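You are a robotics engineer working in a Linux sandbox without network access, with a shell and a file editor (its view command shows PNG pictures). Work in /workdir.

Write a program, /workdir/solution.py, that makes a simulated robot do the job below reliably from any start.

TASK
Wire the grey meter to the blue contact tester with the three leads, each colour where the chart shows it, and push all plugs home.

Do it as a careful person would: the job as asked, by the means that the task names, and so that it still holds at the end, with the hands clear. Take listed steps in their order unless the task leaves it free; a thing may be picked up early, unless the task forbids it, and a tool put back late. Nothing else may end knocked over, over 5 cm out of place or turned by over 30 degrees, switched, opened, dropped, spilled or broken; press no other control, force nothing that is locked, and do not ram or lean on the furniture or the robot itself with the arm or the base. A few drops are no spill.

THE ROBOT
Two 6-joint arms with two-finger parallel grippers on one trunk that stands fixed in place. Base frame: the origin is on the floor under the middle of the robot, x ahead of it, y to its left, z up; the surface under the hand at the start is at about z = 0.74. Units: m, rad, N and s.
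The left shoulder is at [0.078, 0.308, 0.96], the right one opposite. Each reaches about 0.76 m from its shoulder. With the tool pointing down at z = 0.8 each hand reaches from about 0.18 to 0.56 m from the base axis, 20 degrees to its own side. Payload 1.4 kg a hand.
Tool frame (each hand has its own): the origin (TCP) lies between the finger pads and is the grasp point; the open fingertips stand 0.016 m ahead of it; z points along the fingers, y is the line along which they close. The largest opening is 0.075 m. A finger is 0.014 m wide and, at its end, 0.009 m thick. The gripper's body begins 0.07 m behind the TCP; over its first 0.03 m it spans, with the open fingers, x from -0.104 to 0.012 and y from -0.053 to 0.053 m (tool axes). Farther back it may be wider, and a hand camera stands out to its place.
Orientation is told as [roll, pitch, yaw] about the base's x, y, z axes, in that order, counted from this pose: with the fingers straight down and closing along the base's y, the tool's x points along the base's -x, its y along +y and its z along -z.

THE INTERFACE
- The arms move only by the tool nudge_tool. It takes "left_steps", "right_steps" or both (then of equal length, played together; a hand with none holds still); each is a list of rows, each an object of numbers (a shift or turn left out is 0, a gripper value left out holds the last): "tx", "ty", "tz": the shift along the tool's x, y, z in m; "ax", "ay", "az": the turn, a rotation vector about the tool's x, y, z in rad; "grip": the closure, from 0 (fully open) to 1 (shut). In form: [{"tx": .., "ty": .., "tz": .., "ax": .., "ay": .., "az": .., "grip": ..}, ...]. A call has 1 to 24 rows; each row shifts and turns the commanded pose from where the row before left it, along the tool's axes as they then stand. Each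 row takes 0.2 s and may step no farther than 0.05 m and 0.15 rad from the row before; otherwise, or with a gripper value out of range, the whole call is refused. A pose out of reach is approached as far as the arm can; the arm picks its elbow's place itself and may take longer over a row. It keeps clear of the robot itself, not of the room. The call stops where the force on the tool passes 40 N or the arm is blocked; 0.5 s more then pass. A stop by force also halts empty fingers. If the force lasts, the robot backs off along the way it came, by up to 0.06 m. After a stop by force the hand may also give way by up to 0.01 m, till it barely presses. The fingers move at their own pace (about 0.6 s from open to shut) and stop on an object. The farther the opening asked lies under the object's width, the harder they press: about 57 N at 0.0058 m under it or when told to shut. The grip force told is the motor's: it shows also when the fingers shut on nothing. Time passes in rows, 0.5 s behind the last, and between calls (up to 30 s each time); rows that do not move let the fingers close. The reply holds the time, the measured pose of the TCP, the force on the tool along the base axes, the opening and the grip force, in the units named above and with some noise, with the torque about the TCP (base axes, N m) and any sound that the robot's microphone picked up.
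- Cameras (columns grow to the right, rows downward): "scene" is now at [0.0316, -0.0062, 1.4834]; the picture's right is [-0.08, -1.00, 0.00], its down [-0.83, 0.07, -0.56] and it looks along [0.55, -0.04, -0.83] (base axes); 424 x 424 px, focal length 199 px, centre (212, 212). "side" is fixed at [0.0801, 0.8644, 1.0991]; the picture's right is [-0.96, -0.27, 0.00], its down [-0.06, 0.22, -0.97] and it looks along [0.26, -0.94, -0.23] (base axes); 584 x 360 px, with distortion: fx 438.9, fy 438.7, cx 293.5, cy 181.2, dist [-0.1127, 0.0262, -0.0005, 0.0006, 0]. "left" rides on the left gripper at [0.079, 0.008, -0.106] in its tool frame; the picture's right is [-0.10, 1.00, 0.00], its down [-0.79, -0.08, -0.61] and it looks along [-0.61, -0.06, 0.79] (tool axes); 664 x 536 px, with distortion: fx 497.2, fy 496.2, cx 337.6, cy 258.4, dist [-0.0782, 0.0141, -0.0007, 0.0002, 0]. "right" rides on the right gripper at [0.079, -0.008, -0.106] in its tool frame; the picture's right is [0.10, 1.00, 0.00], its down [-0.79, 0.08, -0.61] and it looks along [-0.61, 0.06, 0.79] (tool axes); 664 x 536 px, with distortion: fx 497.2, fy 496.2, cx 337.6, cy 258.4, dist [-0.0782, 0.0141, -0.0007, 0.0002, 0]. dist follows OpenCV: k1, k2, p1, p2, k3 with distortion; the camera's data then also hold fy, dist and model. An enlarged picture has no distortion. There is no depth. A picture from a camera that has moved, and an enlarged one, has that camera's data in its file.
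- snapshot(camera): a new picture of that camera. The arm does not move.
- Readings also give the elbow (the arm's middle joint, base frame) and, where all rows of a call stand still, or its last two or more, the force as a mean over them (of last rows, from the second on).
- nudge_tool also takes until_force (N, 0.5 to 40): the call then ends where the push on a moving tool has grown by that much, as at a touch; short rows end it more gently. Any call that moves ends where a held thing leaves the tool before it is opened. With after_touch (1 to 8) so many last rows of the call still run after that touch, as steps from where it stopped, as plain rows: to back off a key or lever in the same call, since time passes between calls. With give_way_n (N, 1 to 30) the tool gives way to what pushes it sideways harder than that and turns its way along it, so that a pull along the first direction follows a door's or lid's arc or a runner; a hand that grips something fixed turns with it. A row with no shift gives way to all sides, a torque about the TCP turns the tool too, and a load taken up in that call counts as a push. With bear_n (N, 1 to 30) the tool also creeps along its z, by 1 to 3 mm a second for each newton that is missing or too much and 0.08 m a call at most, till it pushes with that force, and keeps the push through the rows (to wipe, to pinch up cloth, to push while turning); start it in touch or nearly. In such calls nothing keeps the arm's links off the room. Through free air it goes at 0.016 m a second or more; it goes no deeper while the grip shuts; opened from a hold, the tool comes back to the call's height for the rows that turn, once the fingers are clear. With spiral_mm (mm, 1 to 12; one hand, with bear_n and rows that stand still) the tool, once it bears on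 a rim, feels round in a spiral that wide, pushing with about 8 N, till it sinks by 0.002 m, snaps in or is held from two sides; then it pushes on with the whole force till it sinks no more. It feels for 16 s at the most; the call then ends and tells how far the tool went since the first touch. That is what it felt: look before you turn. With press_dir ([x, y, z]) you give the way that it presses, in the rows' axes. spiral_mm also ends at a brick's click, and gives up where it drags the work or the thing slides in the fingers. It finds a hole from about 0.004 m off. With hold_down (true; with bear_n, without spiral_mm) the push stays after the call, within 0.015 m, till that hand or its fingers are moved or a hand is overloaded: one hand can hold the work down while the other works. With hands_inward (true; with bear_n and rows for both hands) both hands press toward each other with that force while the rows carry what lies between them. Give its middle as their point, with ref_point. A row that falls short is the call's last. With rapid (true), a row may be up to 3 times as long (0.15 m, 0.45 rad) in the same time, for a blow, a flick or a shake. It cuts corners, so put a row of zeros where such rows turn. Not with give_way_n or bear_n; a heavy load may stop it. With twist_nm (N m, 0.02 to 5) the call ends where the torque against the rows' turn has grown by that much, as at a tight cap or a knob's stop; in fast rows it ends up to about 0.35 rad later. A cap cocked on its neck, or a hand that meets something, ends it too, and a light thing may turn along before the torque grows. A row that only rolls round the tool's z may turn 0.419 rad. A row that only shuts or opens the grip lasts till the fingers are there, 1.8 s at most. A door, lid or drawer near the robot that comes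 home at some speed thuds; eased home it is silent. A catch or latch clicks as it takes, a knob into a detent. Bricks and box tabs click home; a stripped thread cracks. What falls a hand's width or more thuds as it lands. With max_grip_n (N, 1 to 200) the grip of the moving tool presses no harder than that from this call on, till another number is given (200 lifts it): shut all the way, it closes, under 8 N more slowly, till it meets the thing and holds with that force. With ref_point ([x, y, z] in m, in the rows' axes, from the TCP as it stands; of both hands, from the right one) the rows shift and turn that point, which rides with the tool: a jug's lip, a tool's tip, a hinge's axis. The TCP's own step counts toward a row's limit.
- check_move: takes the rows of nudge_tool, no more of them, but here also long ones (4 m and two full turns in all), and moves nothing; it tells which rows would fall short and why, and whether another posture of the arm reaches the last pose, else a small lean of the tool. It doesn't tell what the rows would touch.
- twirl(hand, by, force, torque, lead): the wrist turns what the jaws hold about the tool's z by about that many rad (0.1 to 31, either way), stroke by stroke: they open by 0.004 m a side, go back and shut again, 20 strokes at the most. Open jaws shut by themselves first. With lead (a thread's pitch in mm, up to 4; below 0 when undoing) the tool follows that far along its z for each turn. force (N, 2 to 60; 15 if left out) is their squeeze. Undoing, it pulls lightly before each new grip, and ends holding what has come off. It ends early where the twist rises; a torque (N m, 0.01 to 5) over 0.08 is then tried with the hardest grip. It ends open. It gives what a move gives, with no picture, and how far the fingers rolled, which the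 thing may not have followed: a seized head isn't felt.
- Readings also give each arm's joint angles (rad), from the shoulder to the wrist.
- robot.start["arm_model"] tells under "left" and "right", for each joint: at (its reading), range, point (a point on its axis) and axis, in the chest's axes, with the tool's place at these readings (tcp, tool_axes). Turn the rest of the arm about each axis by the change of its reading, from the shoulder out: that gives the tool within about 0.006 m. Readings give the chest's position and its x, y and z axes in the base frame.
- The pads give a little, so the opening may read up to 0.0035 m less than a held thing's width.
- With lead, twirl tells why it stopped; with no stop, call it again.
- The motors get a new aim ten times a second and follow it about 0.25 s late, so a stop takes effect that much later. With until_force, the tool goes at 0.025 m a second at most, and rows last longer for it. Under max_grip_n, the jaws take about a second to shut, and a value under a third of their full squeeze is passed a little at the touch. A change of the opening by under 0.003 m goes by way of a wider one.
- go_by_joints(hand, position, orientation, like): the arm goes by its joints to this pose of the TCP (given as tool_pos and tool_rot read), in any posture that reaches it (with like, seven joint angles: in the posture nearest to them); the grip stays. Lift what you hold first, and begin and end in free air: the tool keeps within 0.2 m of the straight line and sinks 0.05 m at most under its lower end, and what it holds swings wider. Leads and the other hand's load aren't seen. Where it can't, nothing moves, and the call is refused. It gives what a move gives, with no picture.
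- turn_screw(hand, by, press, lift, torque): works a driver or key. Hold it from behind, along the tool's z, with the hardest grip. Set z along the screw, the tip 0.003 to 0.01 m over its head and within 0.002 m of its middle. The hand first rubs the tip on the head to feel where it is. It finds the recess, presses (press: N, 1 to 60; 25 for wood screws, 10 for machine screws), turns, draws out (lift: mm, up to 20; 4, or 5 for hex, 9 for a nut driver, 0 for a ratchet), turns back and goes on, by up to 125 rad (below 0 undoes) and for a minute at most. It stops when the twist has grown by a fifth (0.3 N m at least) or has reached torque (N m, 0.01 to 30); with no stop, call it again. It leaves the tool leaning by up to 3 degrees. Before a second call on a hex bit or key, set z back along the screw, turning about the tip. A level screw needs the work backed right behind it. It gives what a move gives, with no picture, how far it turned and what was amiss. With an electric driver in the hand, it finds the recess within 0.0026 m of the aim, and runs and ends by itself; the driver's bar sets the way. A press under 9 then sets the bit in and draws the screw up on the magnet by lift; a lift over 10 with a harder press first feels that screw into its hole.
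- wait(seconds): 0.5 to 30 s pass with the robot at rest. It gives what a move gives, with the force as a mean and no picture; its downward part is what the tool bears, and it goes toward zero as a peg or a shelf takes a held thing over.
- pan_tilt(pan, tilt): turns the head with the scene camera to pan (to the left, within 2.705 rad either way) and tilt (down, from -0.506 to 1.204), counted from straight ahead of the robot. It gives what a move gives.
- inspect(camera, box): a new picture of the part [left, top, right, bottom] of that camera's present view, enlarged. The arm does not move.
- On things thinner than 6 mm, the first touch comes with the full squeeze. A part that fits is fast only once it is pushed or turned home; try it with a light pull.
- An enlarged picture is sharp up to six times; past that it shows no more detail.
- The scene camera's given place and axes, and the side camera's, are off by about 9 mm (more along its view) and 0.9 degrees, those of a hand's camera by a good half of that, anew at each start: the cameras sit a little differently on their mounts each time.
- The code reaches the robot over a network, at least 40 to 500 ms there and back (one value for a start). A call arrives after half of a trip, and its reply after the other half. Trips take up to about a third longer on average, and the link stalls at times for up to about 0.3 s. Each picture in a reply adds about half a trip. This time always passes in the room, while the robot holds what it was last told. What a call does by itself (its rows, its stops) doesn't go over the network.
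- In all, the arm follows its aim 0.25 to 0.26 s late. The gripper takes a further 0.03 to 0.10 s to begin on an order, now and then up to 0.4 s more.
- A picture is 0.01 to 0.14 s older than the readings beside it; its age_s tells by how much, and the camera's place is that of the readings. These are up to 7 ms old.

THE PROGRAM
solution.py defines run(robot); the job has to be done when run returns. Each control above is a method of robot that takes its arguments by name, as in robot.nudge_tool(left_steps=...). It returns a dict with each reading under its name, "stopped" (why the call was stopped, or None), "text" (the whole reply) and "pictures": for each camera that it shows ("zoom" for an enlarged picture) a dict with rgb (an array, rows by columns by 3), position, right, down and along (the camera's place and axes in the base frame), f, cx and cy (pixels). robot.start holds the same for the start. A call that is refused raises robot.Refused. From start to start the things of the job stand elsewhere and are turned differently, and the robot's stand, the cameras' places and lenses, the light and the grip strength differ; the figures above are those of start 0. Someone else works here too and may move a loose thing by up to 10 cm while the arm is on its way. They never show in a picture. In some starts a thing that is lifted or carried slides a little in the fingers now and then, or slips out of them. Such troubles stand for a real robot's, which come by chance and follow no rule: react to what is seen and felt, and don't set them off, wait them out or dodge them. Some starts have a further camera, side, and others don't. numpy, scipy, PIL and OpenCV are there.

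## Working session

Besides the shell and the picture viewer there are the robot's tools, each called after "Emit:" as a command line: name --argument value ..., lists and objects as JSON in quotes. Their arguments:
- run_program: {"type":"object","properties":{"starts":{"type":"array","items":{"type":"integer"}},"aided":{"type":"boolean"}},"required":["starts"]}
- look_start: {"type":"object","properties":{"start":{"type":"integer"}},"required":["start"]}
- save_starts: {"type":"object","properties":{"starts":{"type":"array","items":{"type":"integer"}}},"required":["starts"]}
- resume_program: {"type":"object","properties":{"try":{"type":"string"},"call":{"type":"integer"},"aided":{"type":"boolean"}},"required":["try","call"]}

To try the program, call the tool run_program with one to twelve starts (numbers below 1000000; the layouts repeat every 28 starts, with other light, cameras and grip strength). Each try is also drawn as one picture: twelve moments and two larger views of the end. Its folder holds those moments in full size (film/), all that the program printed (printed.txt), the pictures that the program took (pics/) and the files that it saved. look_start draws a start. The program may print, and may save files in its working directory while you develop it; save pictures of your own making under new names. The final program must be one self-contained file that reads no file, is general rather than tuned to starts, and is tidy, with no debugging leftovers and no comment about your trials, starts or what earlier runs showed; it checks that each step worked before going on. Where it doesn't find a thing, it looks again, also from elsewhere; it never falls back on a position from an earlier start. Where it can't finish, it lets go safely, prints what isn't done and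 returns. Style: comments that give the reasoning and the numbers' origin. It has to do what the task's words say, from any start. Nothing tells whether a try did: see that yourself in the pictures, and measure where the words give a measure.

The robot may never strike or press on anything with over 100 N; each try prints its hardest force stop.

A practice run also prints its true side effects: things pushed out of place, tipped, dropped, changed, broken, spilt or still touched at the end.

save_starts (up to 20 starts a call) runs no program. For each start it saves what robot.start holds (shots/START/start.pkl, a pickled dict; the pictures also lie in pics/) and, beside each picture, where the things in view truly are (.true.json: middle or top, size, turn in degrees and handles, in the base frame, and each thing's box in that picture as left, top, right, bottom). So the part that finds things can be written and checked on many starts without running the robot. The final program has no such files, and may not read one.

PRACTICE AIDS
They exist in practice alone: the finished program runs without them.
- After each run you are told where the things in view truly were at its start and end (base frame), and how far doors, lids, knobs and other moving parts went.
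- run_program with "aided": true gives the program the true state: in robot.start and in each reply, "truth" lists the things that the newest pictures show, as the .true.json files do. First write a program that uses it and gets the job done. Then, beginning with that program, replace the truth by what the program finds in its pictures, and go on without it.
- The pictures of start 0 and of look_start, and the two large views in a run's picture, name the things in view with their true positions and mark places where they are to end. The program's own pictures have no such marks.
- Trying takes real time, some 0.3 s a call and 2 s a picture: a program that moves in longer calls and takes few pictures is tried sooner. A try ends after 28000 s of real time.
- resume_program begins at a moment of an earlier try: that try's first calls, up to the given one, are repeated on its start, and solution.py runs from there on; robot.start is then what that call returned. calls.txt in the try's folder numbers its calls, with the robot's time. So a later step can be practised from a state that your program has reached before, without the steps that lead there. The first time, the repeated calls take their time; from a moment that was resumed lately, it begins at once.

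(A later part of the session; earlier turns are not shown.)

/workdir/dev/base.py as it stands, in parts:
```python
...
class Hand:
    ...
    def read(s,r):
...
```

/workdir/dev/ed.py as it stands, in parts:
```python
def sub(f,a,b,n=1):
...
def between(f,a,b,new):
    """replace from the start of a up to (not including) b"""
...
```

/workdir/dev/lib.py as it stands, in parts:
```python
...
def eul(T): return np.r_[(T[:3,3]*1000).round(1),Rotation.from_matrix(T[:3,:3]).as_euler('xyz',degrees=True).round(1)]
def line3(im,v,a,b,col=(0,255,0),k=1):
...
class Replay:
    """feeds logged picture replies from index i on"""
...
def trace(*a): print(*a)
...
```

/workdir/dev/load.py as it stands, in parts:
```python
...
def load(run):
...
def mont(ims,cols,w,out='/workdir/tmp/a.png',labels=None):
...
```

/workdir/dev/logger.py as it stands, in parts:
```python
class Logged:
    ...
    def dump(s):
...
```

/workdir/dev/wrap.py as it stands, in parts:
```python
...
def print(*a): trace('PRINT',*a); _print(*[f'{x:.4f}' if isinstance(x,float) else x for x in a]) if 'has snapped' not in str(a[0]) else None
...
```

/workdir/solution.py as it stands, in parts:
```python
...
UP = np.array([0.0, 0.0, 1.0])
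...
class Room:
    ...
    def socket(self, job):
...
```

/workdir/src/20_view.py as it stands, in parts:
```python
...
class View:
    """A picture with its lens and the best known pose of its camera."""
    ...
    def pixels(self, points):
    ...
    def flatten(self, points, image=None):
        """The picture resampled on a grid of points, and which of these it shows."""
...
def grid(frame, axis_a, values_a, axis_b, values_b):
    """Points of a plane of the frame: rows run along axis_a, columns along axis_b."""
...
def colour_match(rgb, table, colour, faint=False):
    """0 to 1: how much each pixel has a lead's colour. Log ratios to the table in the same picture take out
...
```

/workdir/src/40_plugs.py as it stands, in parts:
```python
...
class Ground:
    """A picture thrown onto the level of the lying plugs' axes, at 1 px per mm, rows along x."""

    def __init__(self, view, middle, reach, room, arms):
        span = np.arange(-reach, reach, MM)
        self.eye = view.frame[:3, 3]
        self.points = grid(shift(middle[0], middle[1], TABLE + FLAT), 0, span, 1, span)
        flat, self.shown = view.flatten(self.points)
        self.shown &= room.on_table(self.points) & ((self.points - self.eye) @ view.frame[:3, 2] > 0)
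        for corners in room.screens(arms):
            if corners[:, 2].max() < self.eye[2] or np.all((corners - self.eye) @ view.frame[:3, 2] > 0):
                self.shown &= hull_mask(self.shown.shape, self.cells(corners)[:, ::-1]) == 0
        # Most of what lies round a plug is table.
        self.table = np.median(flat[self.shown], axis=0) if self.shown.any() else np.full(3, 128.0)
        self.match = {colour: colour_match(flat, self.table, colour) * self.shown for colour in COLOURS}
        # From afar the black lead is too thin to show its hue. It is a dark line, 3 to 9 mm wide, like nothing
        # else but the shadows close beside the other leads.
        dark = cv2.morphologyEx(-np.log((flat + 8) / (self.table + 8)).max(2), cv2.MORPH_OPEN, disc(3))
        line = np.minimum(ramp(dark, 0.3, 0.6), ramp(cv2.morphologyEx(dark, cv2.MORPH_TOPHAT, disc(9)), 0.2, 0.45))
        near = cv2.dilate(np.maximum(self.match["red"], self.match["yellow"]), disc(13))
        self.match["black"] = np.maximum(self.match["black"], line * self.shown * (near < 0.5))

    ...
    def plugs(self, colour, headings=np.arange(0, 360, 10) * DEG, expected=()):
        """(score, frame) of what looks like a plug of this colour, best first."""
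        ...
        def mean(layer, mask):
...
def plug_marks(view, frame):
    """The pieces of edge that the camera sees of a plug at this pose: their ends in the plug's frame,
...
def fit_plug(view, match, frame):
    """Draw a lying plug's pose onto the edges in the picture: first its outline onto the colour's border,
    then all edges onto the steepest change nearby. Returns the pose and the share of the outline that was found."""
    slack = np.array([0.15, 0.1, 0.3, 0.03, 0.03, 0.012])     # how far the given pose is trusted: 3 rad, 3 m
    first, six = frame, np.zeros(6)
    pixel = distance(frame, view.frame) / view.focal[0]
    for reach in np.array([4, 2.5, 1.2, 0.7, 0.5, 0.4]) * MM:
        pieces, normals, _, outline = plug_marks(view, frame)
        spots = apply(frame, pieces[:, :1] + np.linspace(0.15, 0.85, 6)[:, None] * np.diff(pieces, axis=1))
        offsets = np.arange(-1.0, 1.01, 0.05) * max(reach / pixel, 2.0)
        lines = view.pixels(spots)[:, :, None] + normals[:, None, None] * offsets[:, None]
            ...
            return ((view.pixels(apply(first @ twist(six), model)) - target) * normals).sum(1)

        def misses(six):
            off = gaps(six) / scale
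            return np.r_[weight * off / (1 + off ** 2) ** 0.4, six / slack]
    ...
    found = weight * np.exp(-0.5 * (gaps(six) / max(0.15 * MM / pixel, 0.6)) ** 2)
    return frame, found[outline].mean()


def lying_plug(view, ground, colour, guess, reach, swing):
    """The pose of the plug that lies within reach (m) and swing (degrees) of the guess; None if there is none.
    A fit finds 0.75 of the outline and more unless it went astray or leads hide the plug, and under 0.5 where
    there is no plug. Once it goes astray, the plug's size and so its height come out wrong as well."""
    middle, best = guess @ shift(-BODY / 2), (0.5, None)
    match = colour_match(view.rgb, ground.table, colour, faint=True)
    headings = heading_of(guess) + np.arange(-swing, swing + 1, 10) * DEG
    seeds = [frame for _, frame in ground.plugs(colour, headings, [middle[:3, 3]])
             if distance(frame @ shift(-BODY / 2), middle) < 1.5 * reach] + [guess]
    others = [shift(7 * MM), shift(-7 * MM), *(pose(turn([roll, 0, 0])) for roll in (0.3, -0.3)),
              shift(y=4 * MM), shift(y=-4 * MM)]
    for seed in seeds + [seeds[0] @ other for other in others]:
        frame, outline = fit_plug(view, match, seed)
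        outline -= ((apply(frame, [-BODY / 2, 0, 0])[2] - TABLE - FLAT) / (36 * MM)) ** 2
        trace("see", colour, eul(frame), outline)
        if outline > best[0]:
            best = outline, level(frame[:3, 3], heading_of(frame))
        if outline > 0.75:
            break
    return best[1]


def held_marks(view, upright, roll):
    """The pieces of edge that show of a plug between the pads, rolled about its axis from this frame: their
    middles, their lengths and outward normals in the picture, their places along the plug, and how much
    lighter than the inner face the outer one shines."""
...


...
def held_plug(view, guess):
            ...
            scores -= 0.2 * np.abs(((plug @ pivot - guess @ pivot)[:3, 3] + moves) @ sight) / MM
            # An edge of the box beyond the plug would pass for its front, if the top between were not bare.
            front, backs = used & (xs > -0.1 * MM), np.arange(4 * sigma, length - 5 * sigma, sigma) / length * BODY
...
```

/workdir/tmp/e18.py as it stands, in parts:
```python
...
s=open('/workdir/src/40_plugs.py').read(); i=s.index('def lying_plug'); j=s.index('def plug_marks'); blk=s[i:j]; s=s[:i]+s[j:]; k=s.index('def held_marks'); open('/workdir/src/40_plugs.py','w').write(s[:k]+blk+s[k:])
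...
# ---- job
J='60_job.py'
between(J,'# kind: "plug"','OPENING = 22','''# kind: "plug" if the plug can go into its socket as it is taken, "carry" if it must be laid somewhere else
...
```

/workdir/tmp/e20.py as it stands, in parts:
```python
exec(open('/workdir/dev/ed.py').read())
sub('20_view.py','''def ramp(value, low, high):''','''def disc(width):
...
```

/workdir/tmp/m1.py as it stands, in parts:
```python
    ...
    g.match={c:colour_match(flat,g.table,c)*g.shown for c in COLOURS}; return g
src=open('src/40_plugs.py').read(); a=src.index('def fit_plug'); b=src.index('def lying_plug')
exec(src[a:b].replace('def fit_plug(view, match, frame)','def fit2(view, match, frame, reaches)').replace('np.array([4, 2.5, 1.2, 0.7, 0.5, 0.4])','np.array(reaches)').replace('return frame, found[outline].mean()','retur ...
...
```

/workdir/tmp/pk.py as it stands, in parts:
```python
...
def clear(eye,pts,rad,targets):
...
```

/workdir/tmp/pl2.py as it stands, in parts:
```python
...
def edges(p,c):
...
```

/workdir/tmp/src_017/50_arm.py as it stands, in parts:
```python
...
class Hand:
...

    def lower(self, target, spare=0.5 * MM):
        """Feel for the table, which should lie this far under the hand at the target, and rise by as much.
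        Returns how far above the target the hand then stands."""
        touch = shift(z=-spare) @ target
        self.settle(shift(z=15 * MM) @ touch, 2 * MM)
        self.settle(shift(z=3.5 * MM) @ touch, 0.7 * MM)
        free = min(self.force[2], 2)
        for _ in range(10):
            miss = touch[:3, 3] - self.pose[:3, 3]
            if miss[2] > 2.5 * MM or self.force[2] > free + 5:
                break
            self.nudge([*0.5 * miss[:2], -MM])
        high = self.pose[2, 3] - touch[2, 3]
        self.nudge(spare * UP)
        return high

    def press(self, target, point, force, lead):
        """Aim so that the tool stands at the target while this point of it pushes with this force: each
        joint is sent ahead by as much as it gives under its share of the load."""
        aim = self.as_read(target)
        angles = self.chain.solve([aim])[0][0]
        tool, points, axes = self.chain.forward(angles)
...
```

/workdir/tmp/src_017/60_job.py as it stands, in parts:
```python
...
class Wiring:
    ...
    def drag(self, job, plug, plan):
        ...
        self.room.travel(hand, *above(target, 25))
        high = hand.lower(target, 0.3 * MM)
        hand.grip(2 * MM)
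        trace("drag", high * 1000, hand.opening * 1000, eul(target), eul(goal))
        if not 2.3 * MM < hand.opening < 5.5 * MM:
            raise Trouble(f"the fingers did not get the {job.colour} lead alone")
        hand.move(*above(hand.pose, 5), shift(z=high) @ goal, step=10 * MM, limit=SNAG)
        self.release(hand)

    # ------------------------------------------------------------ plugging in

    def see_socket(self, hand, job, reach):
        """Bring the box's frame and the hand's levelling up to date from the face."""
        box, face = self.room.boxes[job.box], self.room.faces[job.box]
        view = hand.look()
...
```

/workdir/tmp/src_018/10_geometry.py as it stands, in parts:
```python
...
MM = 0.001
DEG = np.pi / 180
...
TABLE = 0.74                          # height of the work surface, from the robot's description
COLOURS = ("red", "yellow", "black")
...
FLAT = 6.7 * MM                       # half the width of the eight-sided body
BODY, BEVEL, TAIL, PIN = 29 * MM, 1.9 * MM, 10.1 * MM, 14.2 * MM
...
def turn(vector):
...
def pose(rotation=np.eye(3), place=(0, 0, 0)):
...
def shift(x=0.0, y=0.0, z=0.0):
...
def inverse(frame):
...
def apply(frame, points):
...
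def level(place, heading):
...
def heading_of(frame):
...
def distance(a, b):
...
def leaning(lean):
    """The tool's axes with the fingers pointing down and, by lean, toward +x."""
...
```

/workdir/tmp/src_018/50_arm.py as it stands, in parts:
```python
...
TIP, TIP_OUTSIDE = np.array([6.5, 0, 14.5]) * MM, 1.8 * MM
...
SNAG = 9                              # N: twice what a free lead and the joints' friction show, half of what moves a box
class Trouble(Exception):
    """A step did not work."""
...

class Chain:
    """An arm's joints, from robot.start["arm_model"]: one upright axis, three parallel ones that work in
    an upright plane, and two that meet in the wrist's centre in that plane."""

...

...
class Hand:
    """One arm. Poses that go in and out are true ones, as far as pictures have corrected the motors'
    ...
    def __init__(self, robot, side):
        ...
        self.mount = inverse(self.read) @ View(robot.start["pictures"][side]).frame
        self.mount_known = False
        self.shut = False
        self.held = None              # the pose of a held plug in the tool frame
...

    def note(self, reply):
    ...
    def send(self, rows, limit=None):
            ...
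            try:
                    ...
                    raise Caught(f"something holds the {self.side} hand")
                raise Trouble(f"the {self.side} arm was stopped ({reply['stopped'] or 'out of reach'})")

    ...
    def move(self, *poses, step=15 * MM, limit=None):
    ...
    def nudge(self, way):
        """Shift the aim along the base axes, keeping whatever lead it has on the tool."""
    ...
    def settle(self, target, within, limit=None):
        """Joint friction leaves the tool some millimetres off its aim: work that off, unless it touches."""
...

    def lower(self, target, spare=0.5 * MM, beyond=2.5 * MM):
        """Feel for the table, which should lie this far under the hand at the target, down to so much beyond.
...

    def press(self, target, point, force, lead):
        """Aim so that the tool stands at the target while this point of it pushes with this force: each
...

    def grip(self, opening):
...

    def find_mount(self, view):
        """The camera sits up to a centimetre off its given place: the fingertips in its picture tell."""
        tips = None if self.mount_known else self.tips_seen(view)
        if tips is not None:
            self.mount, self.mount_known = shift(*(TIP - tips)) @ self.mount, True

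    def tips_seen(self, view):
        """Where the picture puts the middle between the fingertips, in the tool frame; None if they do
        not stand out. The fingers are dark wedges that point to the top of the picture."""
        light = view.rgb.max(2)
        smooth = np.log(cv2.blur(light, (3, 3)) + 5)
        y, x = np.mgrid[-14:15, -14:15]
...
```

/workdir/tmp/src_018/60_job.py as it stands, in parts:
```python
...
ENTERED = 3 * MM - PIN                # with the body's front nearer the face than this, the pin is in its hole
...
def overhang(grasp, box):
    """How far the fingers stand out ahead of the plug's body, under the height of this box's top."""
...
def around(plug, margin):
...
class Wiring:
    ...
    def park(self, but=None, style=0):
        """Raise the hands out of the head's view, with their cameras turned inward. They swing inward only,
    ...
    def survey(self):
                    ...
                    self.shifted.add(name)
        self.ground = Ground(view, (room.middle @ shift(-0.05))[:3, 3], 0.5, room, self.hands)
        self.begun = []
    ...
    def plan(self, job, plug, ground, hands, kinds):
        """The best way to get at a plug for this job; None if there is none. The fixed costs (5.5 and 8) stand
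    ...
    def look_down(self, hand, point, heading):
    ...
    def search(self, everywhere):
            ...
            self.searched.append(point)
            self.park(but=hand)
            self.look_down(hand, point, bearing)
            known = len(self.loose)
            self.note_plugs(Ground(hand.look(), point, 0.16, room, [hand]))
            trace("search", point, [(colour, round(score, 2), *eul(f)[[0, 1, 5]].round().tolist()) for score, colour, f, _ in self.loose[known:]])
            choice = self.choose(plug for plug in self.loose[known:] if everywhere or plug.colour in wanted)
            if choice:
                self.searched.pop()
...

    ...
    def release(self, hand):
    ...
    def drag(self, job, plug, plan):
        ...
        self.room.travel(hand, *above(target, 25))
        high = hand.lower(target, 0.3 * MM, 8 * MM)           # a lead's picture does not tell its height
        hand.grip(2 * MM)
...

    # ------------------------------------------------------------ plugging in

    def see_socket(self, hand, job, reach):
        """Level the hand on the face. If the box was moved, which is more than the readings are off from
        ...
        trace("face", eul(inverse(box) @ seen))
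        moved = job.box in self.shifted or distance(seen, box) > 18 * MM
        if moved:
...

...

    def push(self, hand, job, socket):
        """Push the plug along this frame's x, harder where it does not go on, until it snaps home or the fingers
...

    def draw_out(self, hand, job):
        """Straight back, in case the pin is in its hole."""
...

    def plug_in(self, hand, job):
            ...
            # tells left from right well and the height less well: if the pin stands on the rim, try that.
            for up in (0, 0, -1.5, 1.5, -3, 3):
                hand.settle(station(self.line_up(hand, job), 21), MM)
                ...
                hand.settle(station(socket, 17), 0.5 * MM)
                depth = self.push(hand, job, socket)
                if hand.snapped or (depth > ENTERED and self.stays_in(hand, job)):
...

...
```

View /workdir/tmp/a.png

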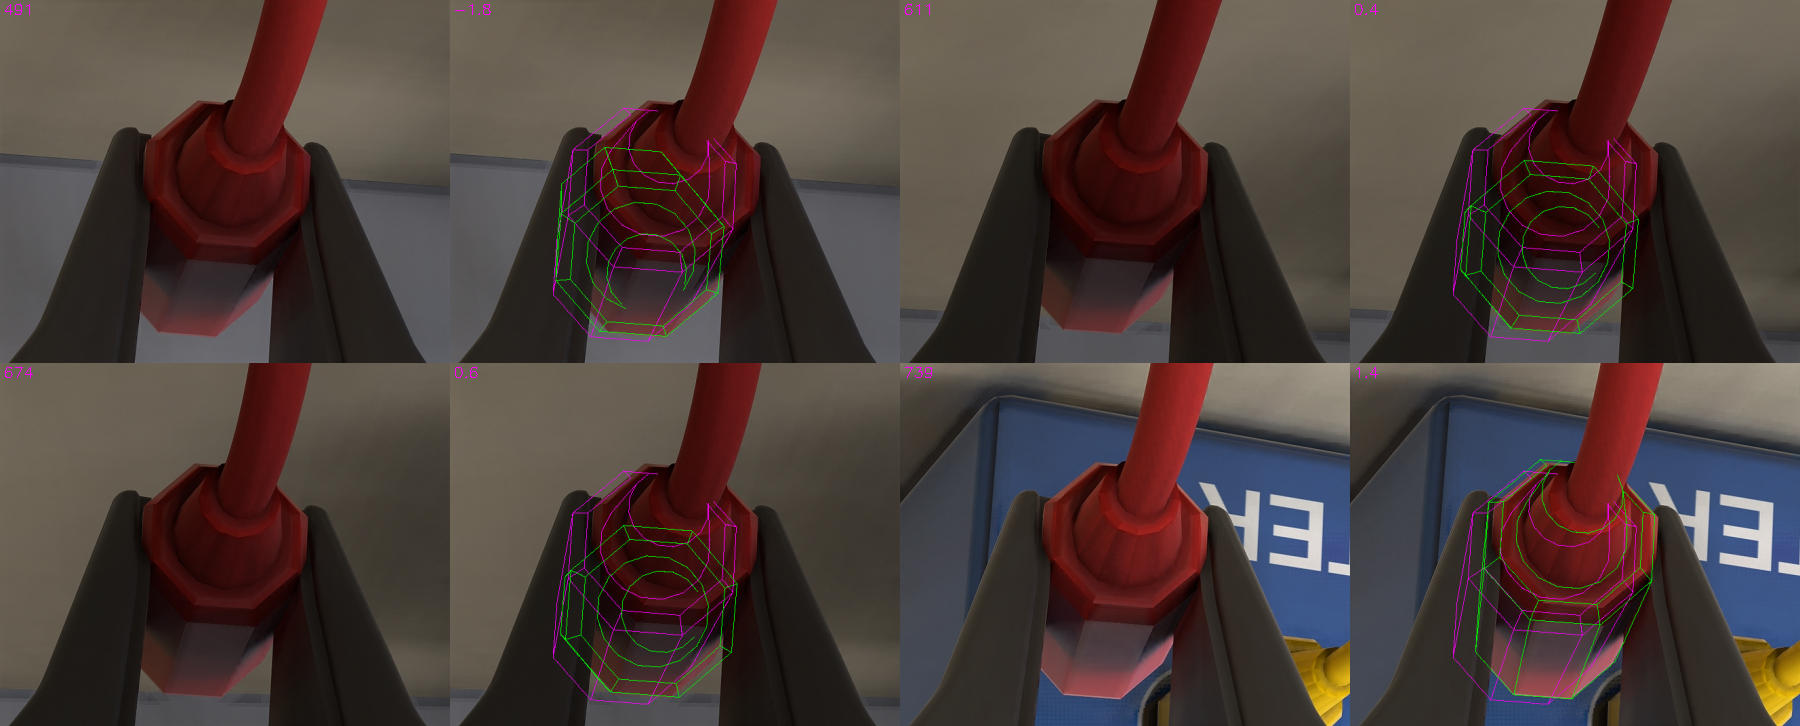

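```bash
cd /workdir && cat > tmp/m4.py <<'E'
exec(open('/workdir/dev/lib.py').read())
import os,re
for run in sorted(os.listdir('runs')):
    if run[:3]<'016': continue
    log=pickle.load(open(f'runs/{run}/log.pkl','rb')); S=log[0][2]; out={}
    for n,k,r,t in log:
        st=r.get('state')
        if st: out[st['side']]=inverse(st['pose'])@st['frame']
    line=run
    T=open(f'runs/{run}/trace.txt').read().split('\n'); ys={'left':[],'right':[]}
    for l in T:
        m=re.match(r"\[\d+\] JOB \(.*?\) (\w+)",l)
        if m: side=m[1]
        m=re.match(r"\[\d+\] held \[(.*?)\]",l)
        if m: ys[side].append(float(m[1].split()[1]))
    for side,m in out.items():
        p=S['pictures'][side]; rot=Rotation.from_euler('xyz',S[side+'_tool_rot']).as_matrix()@leaning(0)
        nom=apply(inverse(pose(rot,S[side+'_tool_pos'])),p['position'])
        line+=f'  {side} {(m[:3,3]-nom)*1000} y {np.percentile(ys[side],[10,50,90]) if ys[side] else None}'
    print(line)
E
python tmp/m4.py
```

```text
016_start29  right [-3.68  1.79  4.1 ] y [-0.3 -0.2  0. ]
016_start30  right [-1.16  2.57  9.1 ] y [-0.4  -0.1  -0.08]  left [0.14 0.28 0.39] y [0.3 0.4 0.4]
016_start36  right [-0. -0.  0.] y None  left [10.64  0.96 -4.15] y [-0.2  0.1  0.2]
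016_start44  right [-7.35 -0.25  6.21] y [-0.3  -0.1   0.02]
016_start48  right [ 2.65 -4.46  4.25] y [-0.45 -0.3  -0.1 ]
016_start52  right [-3.49  3.29  4.65] y [0.2 0.6 0.7]
017_start36  left [10.64  0.96 -4.15] y [-0.11  0.1   0.3 ]
017_start38  left [-5.01  0.6   3.63] y [-0.01  0.05  0.11]  right [ 5.71  1.59 -0.07] y [-0.2 -0.1  0.2]
017_start44  right [-7.35 -0.25  6.21] y [-0.5 -0.1  0. ]
017_start46  right [ 1.35 -2.92 -0.8 ] y [-0.33 -0.2  -0.1 ]
017_start47  left [ 0.75 -3.73  2.27] y [0.02 0.1  0.2 ]  right [-1.45  2.31  1.11] y [-0.65 -0.35 -0.3 ]
017_start48  right [ 2.65 -4.46  4.25] y [-0.2  -0.1   0.05]
018_start50  left [-1.32  0.32  2.05] y [0.08 0.2  0.66]  right [ 0.19 -2.93  0.28] y [-1.7 -1.6 -1.1]
018_start53  right [13.33  3.76 -6.92] y [-0.3 -0.3 -0.2]  left [2.34 3.2  0.03] y [0.04 0.2  0.2 ]
018_start54  right [ 2.84 -6.22  5.58] y [-0.49 -0.2  -0.01]  left [-4.16 -1.9   6.53] y [0.28 0.4  0.42]
018_start55  left [ 6.74  2.73 -1.97] y [0.1  0.1  0.24]  right [ 0.83 -3.5  -0.97] y [-0.1 -0.1  0. ]
018_start64  left [ 7.75  4.51 -2.89] y [0.1 0.2 0.4]
018_start66  left [-0.7   1.29 -2.77] y [0.22 0.4  0.5 ]  right [ 0.93 -1.75  3.41] y [-0.42 -0.2  -0.08]
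018_start75  left [ 0.06 -3.27  3.81] y [0.1  0.2  0.32]  right [-0.37 -0.92 -1.83] y [-0.2  0.   0. ]
018_start76  right [ 1.23 -0.81 -0.89] y [-0.32 -0.2   0.02]
```

```bash
cd /workdir && cat > tmp/m5.py <<'E'
exec(open('/workdir/dev/lib.py').read())
run=sys.argv[1]; side=sys.argv[2]; log=load(run); rb=Replay(log,0); ims=[];lab=[]
for i,(n,k,r,t) in enumerate(log):
    if side in r.get('pictures',{}):
        h=Hand(rb,side)
        for j in range(i+1):
            if 'left_opening' in log[j][2]: h.note(log[j][2])
        v=View(r['pictures'][side]); tips=h.tips_seen(v)
        print(i,t,'%.1f'%(h.opening*1000),None if tips is None else (TIP-tips)*1000)
        if len(ims)<4:
            im=v.rgb.copy()
            if tips is not None:
                half=h.opening/2+TIP_OUTSIDE
                for p in v.pixels(apply(h.pose,tips+np.array([[0,-half,0],[0,half,0]]))): cv2.circle(im,tuple(p.round().astype(int)),4,(0,255,0),1)
            ims.append(im); lab.append(str(i))
mont(ims,2,664,labels=lab)
E
python tmp/m5.py 018_start50 right | head
```

```text
0  74.8 [ 0.19 -2.93  0.28]
41 see_socket 12.0 None
44 see_socket 12.0 None
48 see_socket 12.0 None
369 see_socket 11.8 None
372 see_socket 11.8 None
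375 see_socket 11.8 None
743 see_socket 12.0 None
746 see_socket 12.0 None
750 see_socket 12.0 None/workdir/src/50_arm.py:272: RuntimeWarning: divide by zero encountered in divide
  left, right = self.mount[:3, 3] + rays * 2 * half / (rays[1, 1] - rays[0, 1])
/workdir/src/50_arm.py:273: RuntimeWarning: invalid value encountered in subtract
  return (left + right) / 2 if np.abs(right - left)[[0, 2]].max() < 1.5 * MM else None
```

View /workdir/tmp/a.png

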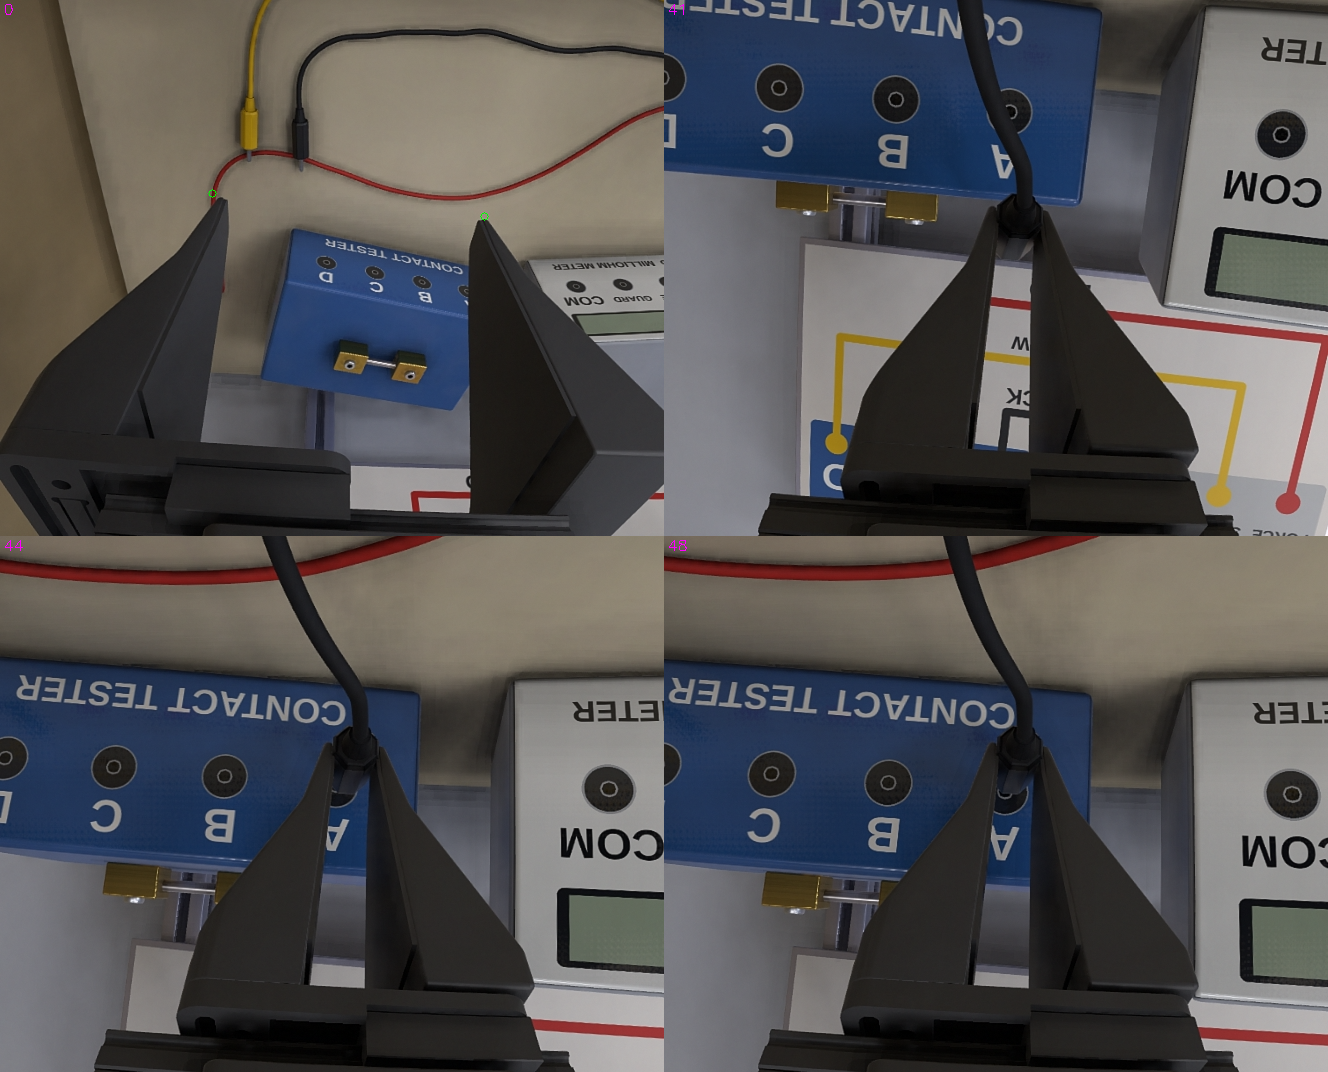

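```bash
cd /workdir && cat >> tmp/k9.py <<'E'
print()
for r in [r for r in rows if r['snap']][-22:]: print(r['job'],' '.join(f"{p[0]:.0f}:{p[1]:.1f}" for p in r['P']), '| z',[p[3] for p in r['P'][:4]].__repr__().replace('np.float64',''))
E
python tmp/k9.py | tail -23 | cut -c1-220
```

```text
m1l 2:-13.3 2:-10.2 2:-8.2 2:-6.2 2:-4.6 2:-4.5 4:-3.3 4:-2.7 5:-2.1 6:-1.1 6:0.0 6:2.3 | z [(2.6), (0.5), (0.5), (0.3)]
t1r 2:-13.5 2:-11.3 2:-9.6 2:-9.0 4:-6.4 4:-4.9 4:-4.5 5:-3.6 5:-2.9 6:-2.2 8:-0.1 8:1.4 | z [(2.0), (-0.3), (-0.1), (-0.0)]
t1l 2:-13.6 2:-11.3 2:-9.8 2:-8.8 2:-8.0 4:-5.7 4:-3.9 4:-3.1 4:-3.1 5:-1.9 5:-1.5 6:-0.9 8:1.8 8:3.3 | z [(2.2), (0.1), (0.3), (0.6)]
m0l 2:-14.0 2:-11.9 2:-10.2 2:-7.9 2:-6.7 2:-6.7 4:-5.6 4:-5.2 5:-5.1 6:-4.5 8:-3.9 10:-3.1 11:-2.6 12:-0.9 12:0.2 12:1.3 | z [(1.9), (0.9), (1.0), (0.9)]
t3l 2:-14.6 2:-12.4 2:-11.2 2:-11.2 4:-9.3 4:-7.4 4:-6.7 5:-5.4 5:-4.7 6:-3.9 6:-3.7 8:-2.8 8:-2.5 10:-1.8 11:-1.2 12:-0.2 12:2.4 | z [(1.4), (0.6), (0.7), (0.7)]
t3r 2:-14.1 2:-12.4 2:-10.8 2:-9.8 2:-8.3 2:-7.1 2:-6.2 2:-6.0 4:-5.0 4:-4.7 5:-4.0 6:-2.1 6:-1.6 8:1.1 | z [(1.7), (0.4), (0.5), (0.1)]
m3l 2:-13.6 2:-11.2 2:-9.5 2:-8.7 4:-7.2 4:-5.7 4:-4.2 4:-3.7 5:-2.6 5:-2.4 6:-1.6 6:-0.9 8:0.2 8:0.2 10:3.9 | z [(4.5), (-0.2), (0.2), (0.1)]
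t1r 2:-13.5 2:-11.6 2:-10.2 2:-9.4 4:-7.9 4:-6.2 4:-6.0 5:-4.3 5:-3.8 6:-2.5 6:-1.1 6:0.8 | z [(1.5), (0.2), (-0.1), (0.1)]
t0r 2:-14.2 2:-11.9 2:-9.2 2:-7.4 2:-6.9 4:-6.0 4:-5.8 5:-5.0 5:-4.8 6:-4.1 8:-3.2 8:-2.1 8:-0.8 | z [(1.7), (1.2), (0.6), (0.7)]
m1l 2:-12.9 2:-10.1 2:-8.3 2:-7.2 2:-5.7 2:-4.9 4:-3.8 4:-3.2 5:-2.3 5:-2.0 6:-1.5 8:1.3 | z [(2.2), (0.6), (-0.0), (0.4)]
m0l 2:-13.6 2:-10.9 2:-9.4 2:-8.3 2:-7.0 2:-5.9 2:-5.5 4:-4.0 4:-3.9 5:-2.9 5:-2.7 6:-2.0 8:-0.3 8:2.3 | z [(1.7), (0.9), (0.4), (0.6)]
m1l 2:-12.9 2:-10.6 2:-9.2 2:-8.8 4:-6.5 4:-4.8 4:-3.4 4:-3.0 5:-1.7 5:-1.6 6:-1.3 8:-0.1 8:1.3 8:2.0 | z [(3.5), (0.5), (0.5), (0.6)]
m3l 2:-13.3 2:-11.4 2:-9.8 2:-8.7 2:-8.4 4:-6.6 4:-4.9 4:-3.9 4:-3.7 5:-2.4 5:-2.4 6:-1.1 6:-0.7 8:-0.0 10:2.7 | z [(4.0), (0.3), (0.1), (0.2)]
t0r 2:-12.7 2:-10.8 2:-9.3 2:-9.1 4:-7.9 4:-7.5 5:-4.6 5:-3.3 5:-2.8 6:-1.6 6:-1.2 8:-0.7 10:1.9 10:3.7 | z [(2.3), (-0.1), (-0.0), (-0.0)]
t1r 2:-13.7 2:-11.2 2:-10.3 2:-8.8 2:-7.9 2:-7.3 4:-5.5 4:-5.0 5:-3.8 5:-3.4 6:-3.0 8:-1.9 8:-1.1 8:0.7 | z [(2.4), (0.3), (0.5), (0.4)]
m0l 2:-12.4 2:-9.6 2:-7.7 2:-5.6 2:-4.4 2:-3.8 4:-2.4 4:-2.3 5:-1.4 5:-1.3 6:-0.1 6:1.3 6:3.2 | z [(3.8), (0.9), (0.8), (0.7)]
t3r 2:-13.1 2:-10.5 2:-8.8 2:-6.9 2:-6.0 2:-4.9 2:-4.5 4:-4.2 5:-3.7 6:-2.3 6:-0.6 6:1.2 | z [(1.6), (0.0), (-0.1), (0.0)]
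t0r 2:-16.6 2:-16.4 4:-16.0 5:-15.4 6:-14.9 8:-11.9 8:-8.6 8:-6.6 8:-4.7 8:-2.9 | z [(0.0), (-0.2), (-0.4), (0.0)]
m3r 2:-12.4 2:-9.9 2:-7.9 2:-6.2 2:-4.2 2:-3.1 2:-2.6 4:-1.9 5:-1.1 5:-0.6 6:1.2 6:2.4 | z [(3.2), (0.1), (0.3), (-0.2)]
m1r 2:-13.1 2:-10.8 2:-9.5 2:-8.5 2:-8.2 4:-6.6 4:-5.3 4:-4.5 5:-3.2 5:-3.0 6:-2.1 6:-1.7 8:-1.2 10:0.1 10:1.7 | z [(2.8), (0.1), (-0.1), (-0.1)]
t3r 2:-13.1 2:-11.2 2:-9.0 2:-8.7 4:-7.2 4:-6.9 5:-5.8 5:-5.8 6:-4.9 6:-4.7 8:-3.9 8:-3.9 10:-2.3 10:-0.0 | z [(1.4), (1.0), (-0.3), (-0.8)]
m0r 2:-14.2 2:-12.7 2:-10.7 2:-9.6 2:-8.8 2:-7.7 2:-7.1 4:-5.8 4:-5.6 5:-4.7 5:-4.5 6:-3.2 6:-2.7 8:-1.9 8:-1.8 10:1.4 | z [(2.3), (0.9), (0.4), (0.3)]
```

```bash
cd /workdir && cat > tmp/e21.py <<'E'
exec(open('/workdir/dev/ed.py').read())
# --- lying plug
sub('40_plugs.py','''    """A picture thrown onto the level of the lying plugs' axes, at 1 px per mm, rows along x."""''',
 '''    """A picture thrown onto the level of a point, round that point, at 1 px per mm, rows along x."""''')
sub('40_plugs.py','grid(shift(middle[0], middle[1], TABLE + FLAT), 0, span, 1, span)','grid(shift(*middle), 0, span, 1, span)')
sub('60_job.py','Ground(view, (room.middle @ shift(-0.05))[:3, 3], 0.5, room, self.hands)','Ground(view, apply(room.middle, [-0.05, 0, FLAT]), 0.5, room, self.hands)')
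sub('40_plugs.py','''    then all edges onto the steepest change nearby. Returns the pose and the share of the outline that was found."""''',
 '''    then all edges onto the steepest change nearby. Returns the pose and the share of the edges that was found."""''')
sub('40_plugs.py','''    return frame, found[outline].mean()
''','''    return frame, 0.6 * found[outline].mean() + 0.4 * found[~outline].mean() / 0.6
''')
between('40_plugs.py','def lying_plug','def held_marks','''def lying_plug(view, ground, colour, guess, reach, swing):
    """The pose of the plug that lies within reach (m) and swing (degrees) of the guess; None if there is none.
    A right fit finds 0.55 to 0.8 of the edges. One that went astray finds under 0.5: the strict colour may
    leave out a mirroring face, and the faint one may take in the plug's shadow."""
    middle, best = guess @ shift(-BODY / 2), (0.5, None)
    strict, faint = (colour_match(view.rgb, ground.table, colour, faint) for faint in (False, True))
    headings = heading_of(guess) + np.arange(-swing, swing + 1, 10) * DEG
    seeds = [frame for _, frame in ground.plugs(colour, headings, [middle[:3, 3]])
             if distance(frame @ shift(-BODY / 2), middle) < 1.5 * reach] + [guess]
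    others = [shift(7 * MM), shift(-7 * MM), *(pose(turn([roll, 0, 0])) for roll in (0.3, -0.3)),
              shift(y=4 * MM), shift(y=-4 * MM)]
    for seed, match in itertools.product(seeds + [seeds[0] @ other for other in others],
                                         ((strict + faint) / 2, faint, strict)):
        frame, found = fit_plug(view, match, seed)
        # The plug's size in the picture tells its height, which the readings give to some 15 mm.
        found -= ((apply(frame, [-BODY / 2, 0, 0])[2] - guess[2, 3]) / (60 * MM)) ** 2
        trace("see", colour, eul(frame), found)
        if found > best[0]:
            best = found, level(frame[:3, 3], heading_of(frame))
        if found > 0.72:
            break
    return best[1]


''')
E
python tmp/e21.py; cat > tmp/k2.py <<'E'
exec(open('/workdir/dev/lib.py').read())
import multiprocessing as mp
cv2.setNumThreads(1)
D=pickle.load(open('tmp/sees.pkl','rb'))
def obj(cls,d): o=cls.__new__(cls); o.__dict__=dict(d); return o
def ground_of(d,v):
    g=Ground.__new__(Ground); span=np.arange(-d['reach']-70*MM,d['reach']+70*MM,MM); m=apply(d['prior'],[-BODY/2,0,0])
    g.eye=v.frame[:3,3]; g.points=grid(shift(*m),0,span,1,span); flat,_=v.flatten(g.points); g.shown=d['shown']; g.table=d['table']
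    g.match={c:colour_match(flat,g.table,c)*g.shown for c in COLOURS}; return g
S=[]
def trace(*a): S.append(a[-2:])
def job(n):
    d=D[n]; v=obj(View,d['view']); v.rgb=v.rgb.astype(np.float32); g=ground_of(d,v); S.clear(); t=time.process_time()
    p=lying_plug(v,g,d['colour'],d['prior'],d['reach'],180 if d['first'] else 20)
    e,sc=max(S,key=lambda s:s[1])
    return n,sc,len(S),e,time.process_time()-t
if __name__=='__main__':
    sel=[n for n,d in enumerate(D) if (d['sc']<0.8 or n%4==0)]
    with mp.Pool(2) as P: R=P.map(job,sel,2)
    pickle.dump(R,open('tmp/k2.pkl','wb'))
    for c in COLOURS:
        a=np.array([(r[1],r[2],r[4]) for r in R if D[r[0]]['colour']==c]); print(c,len(a),np.percentile(a[:,0],[0,5,10,25,50,75]),a[:,1].mean(),a[:,2].mean(),a[:,2].max())
    ims=[];lab=[]
    for n,sc,k,e,t in sorted(R,key=lambda r:r[1])[:40]:
        d=D[n]; v=obj(View,d['view']); f=pose(Rotation.from_euler('xyz',e[3:],degrees=True).as_matrix(),e[:3]*MM); im=v.rgb.copy()
        for a_,b_ in plug_marks(v,f)[0]: line3(im,v,apply(f,a_),apply(f,b_))
        px=v.pixels(apply(f,around(np.eye(4),3*MM))); c=np.clip(px.mean(0).astype(int),0,530); r=min(int(np.ptp(px,axis=0).max()/2)+5,290)
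        ims.append(np.pad(im,[(300,300),(300,300),(0,0)])[c[1]+300-r:c[1]+300+r,c[0]+300-r:c[0]+300+r]); lab.append(f"{n} {int(d['first'])} {d['sc']:.2f}>{sc:.2f}")
    mont(ims,8,220,labels=lab)
E
time python tmp/k2.py
```

```text
red 51 [0.51 0.59 0.64 0.71 0.76 0.81] 7.372549019607843 2.0751761660784327 7.292483768000011
yellow 36 [0.77 0.8  0.8  0.82 0.87 0.9 ] 1.0277777777777777 0.48299600616666755 0.7432094770000077
black 91 [0.   0.01 0.36 0.67 0.73 0.75] 13.571428571428571 3.536296711648352 8.540101862999999
real	4m15.744s
user	7m28.139s
sys	0m5.057s
```

View /workdir/tmp/a.png

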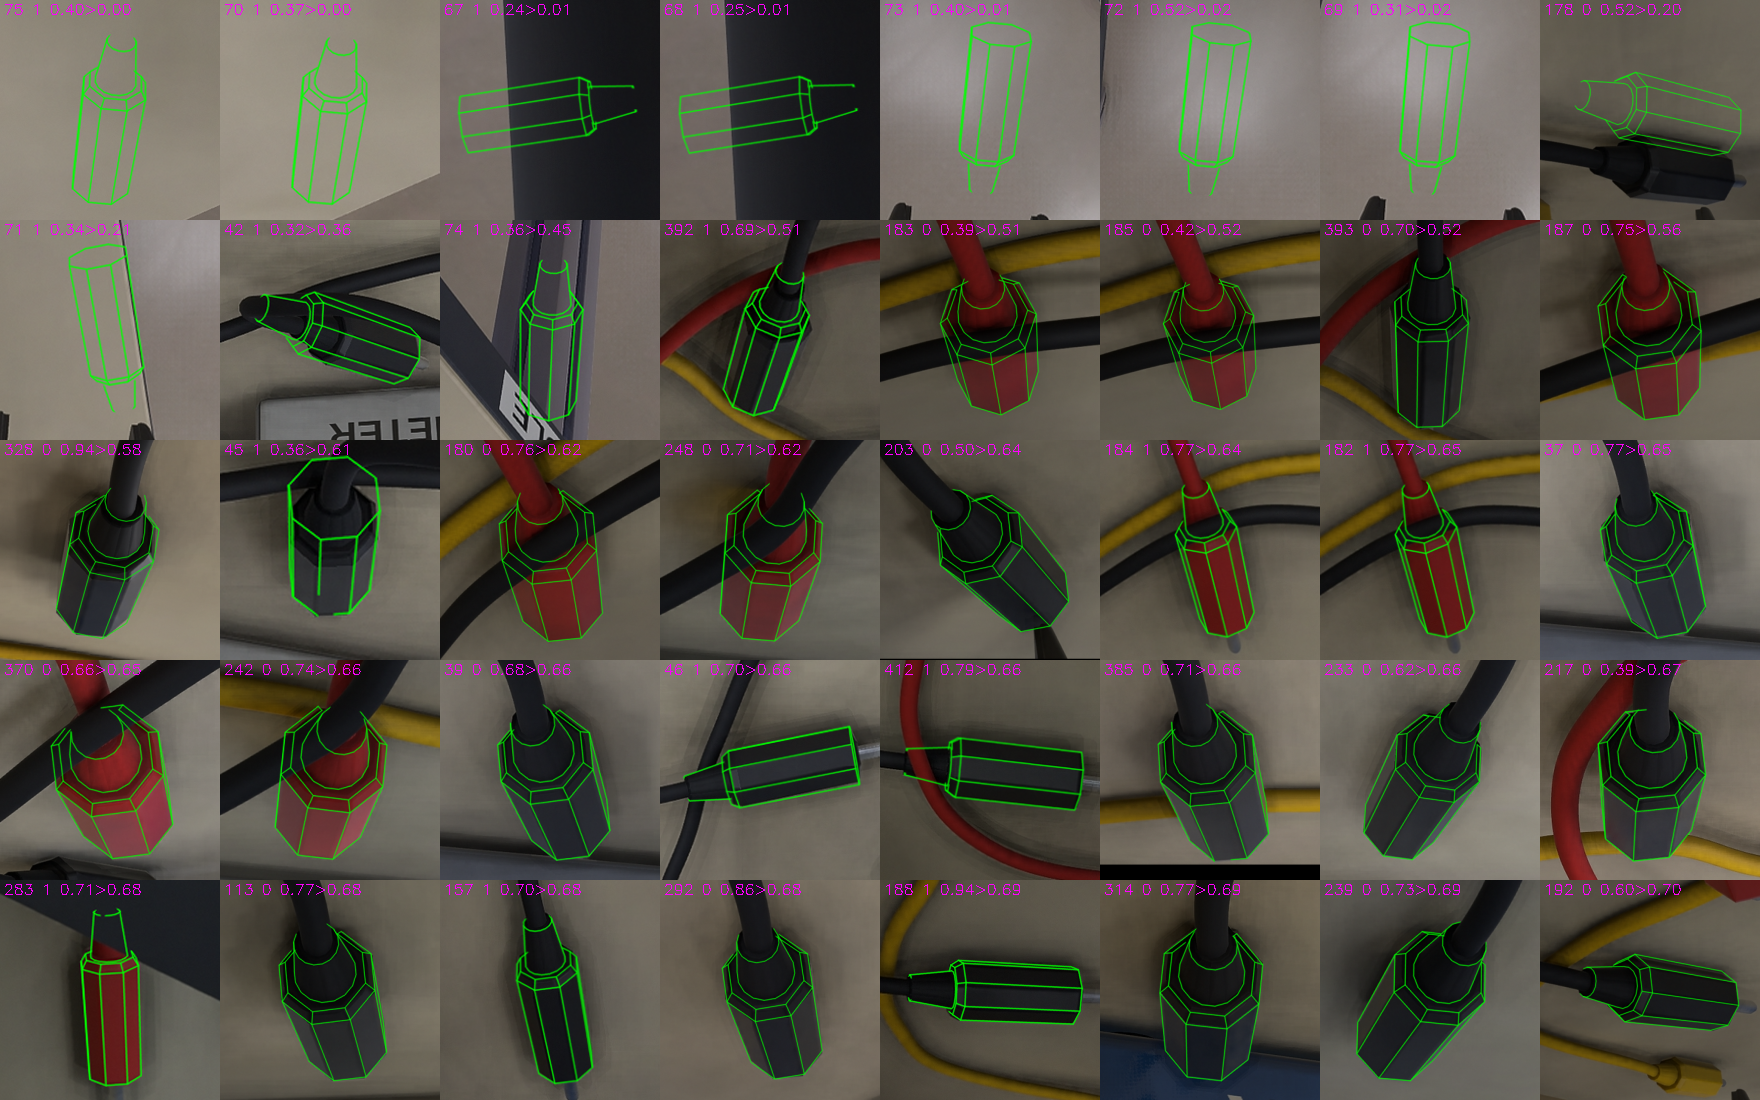

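```bash
cd /workdir && cat > tmp/e22.py <<'E'
exec(open('/workdir/dev/ed.py').read())
# --- lower
between('50_arm.py','    def lower(','    def press(','''    def lower(self, target, spare=0.5 * MM):
        """Feel for the table, which should lie this far under the hand at the target, and may lie 20 mm lower.
        Then rise by the spare; from something higher, such as a lead, just clear of it or to the target.
        Returns how much higher than expected the hand touched."""
        touch = shift(z=-spare) @ target
        self.settle(shift(z=15 * MM) @ touch, 2 * MM)
        with contextlib.suppress(Caught):
            self.settle(shift(z=3.5 * MM) @ touch, 0.7 * MM, SNAG)
        free = min(self.force[2], 2)
        for _ in range(40):
            miss = touch[:3, 3] - self.pose[:3, 3]
            if miss[2] > 20 * MM or self.force[2] > free + 5:
                break
            self.nudge([*0.5 * miss[:2], -MM])
        high = self.pose[2, 3] - touch[2, 3]
        self.nudge(0.5 * MM * UP)
        if spare - max(high, 0) > MM:
            self.settle(shift(z=min(high, 0)) @ target, 0.7 * MM)
        return high

''')
# --- mount
sub('50_arm.py','''        self.mount_known = False
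''','''        self.mounts, self.mount_known = [], False
''')
between('50_arm.py','    def find_mount(','    def tips_seen(','''    def find_mount(self, view):
        """The camera sits up to a centimetre off its given place: the fingertips in its picture tell. A lead
        behind a tip may seem to lengthen it, so the place is known only once two pictures agree."""
        tips = self.tips_seen(view)
        trace("mount", self.side, None if tips is None else (TIP - tips) * 1000)
        if tips is not None:
            self.mount = shift(*(TIP - tips)) @ self.mount
            self.mount_known = any(distance(self.mount, other) < 1.5 * MM for other in self.mounts)
            self.mounts.append(self.mount)

''')
# --- slips
sub('50_arm.py','''class Chain:
''','''class Slipped(Trouble):
    """The robot says that the held thing has left the fingers."""


class Chain:
''')
sub('50_arm.py','''                raise Trouble(f"the {self.side} arm was stopped''','''                if "left the tool" in str(reply["stopped"]):
                    raise Slipped(f"the {self.side} hand has lost its hold")
                raise Trouble(f"the {self.side} arm was stopped''')
between('60_job.py','        high = hand.lower(target, 0.3 * MM, 8 * MM)','    # ------------------------------------------------------------ plugging in','''        high = hand.lower(target, 0.3 * MM)
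        hand.grip(1.2 * MM)                                   # some 15 N on the 4 mm lead
        trace("drag", high * 1000, hand.opening * 1000, eul(target), eul(goal), plan.cost)
        for _ in range(4):
            if not 1.8 * MM < hand.opening < 5.5 * MM:
                raise Trouble(f"the fingers do not have the {job.colour} lead alone")
            with contextlib.suppress(Slipped):                # also said of a lead that only shifts in the fingers
                hand.move(shift(z=goal[2, 3] + high - hand.pose[2, 3]) @ hand.pose)
                hand.move(shift(z=high) @ goal, step=10 * MM, limit=SNAG)
                break
        self.release(hand)

''')
# --- search
sub('60_job.py','''            self.park(but=hand)
            self.look_down(hand, point, bearing)
            known = len(self.loose)
''','''            try:
                self.park(but=hand)
                self.look_down(hand, point, bearing)
            except Trouble:           # the robot keeps its arms farther off its body than is reckoned here
                continue
            known = len(self.loose)
''')
# --- moved
sub('60_job.py','moved = job.box in self.shifted or distance(seen, box) > 18 * MM','moved = job.box in self.shifted or np.hypot(*(seen - box)[:2, 3]) > 18 * MM')
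# --- pitch prior
sub('40_plugs.py','''            # An edge of the box beyond''','''            scores -= 0.1 * abs(pitch) / DEG
            # An edge of the box beyond''')
# --- push
between('60_job.py','    def push(self','    def draw_out','''    def push(self, hand, job, socket, sweep=()):
        """Push the plug along this frame's x, harder where it does not go on, until it snaps home or the fingers
        are at the face. It slides with 5 to 10 N and snaps at about 14 N; with 21 N a box may turn. A pin that
        stands on the rim is first led to each of the heights (mm) in sweep. Returns where the body's front stands
        before the face (0 is home)."""
        def place():
            return (inverse(socket) @ hand.pose @ hand.held)[:3, 3]
        grasp, force, sweep, up = inverse(hand.held), 2, list(sweep), 0.0
        # Under load the readings run some 2 mm ahead of the fingers.
        deepest = min(2 * MM - overhang(inverse(self.room.socket(job)) @ socket @ grasp, job.box), 4 * MM)
        lead, depth = (hand.aim - hand.read)[:3, 3], place()[0]
        while not hand.snapped and depth < deepest:
            against, *aside = -hand.force @ socket[:3, :3]
            if max(force + 4, against) > (18.5 if depth > ENTERED else 14) or np.hypot(*aside) > 16:
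                break
            goal = socket @ shift(depth + MM, 0, up)
            hand.press(goal @ grasp, goal[:3, 3], socket[:3, 0] * force, lead)
            trace("push", force, place() * 1000, socket[:3, :3].T @ hand.force, "snap" * hand.snapped)
            stuck = place()[0] - depth < 0.8 * MM
            if stuck and sweep and force > 3 and not hand.snapped:
                # By now a pin that has found its hole is 4 mm in. The joints' play lets the loaded hand stand up
                # to 3 mm aside, which only a picture shows.
                self.see_socket(hand, job, 6 * MM)
                trace("seek", place() * 1000, sweep)
                up, sweep, stuck = (sweep[0] * MM, sweep[1:], False) if place()[0] < ENTERED else (up, [], True)
            depth = place()[0]
            if depth < ENTERED:                               # not yet in the hole: keep the pin before it
                lead = lead - 0.5 * socket[:3, 1:3] @ (place()[1:] - [0, up])
            force += 1.5 * stuck
        goal = socket @ shift(depth)
        hand.press(goal @ grasp, goal[:3, 3], np.zeros(3), lead)
        trace("relax", place() * 1000, socket[:3, :3].T @ hand.force)
        return depth

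''')
sub('60_job.py','for up in (0, 0, -1.5, 1.5, -3, 3):','for up in (0, 0, -2, 2):')
sub('60_job.py','depth = self.push(hand, job, socket)','depth = self.push(hand, job, socket, (0, 0, 0, -2, 0, 2, 0))')
E
python tmp/e22.py && ./build.sh && python -c "import ast;ast.parse(open('solution.py').read())" && grep -n "find_mount" src/*
```

```text
src/50_arm.py:248:    def find_mount(self, view):
src/60_job.py:171:                hand.find_mount(hand.look())
src/60_job.py:186:            hand.find_mount(View(self.robot.start["pictures"][hand.side]))
src/60_job.py:195:                        hand.find_mount(hand.look())
```

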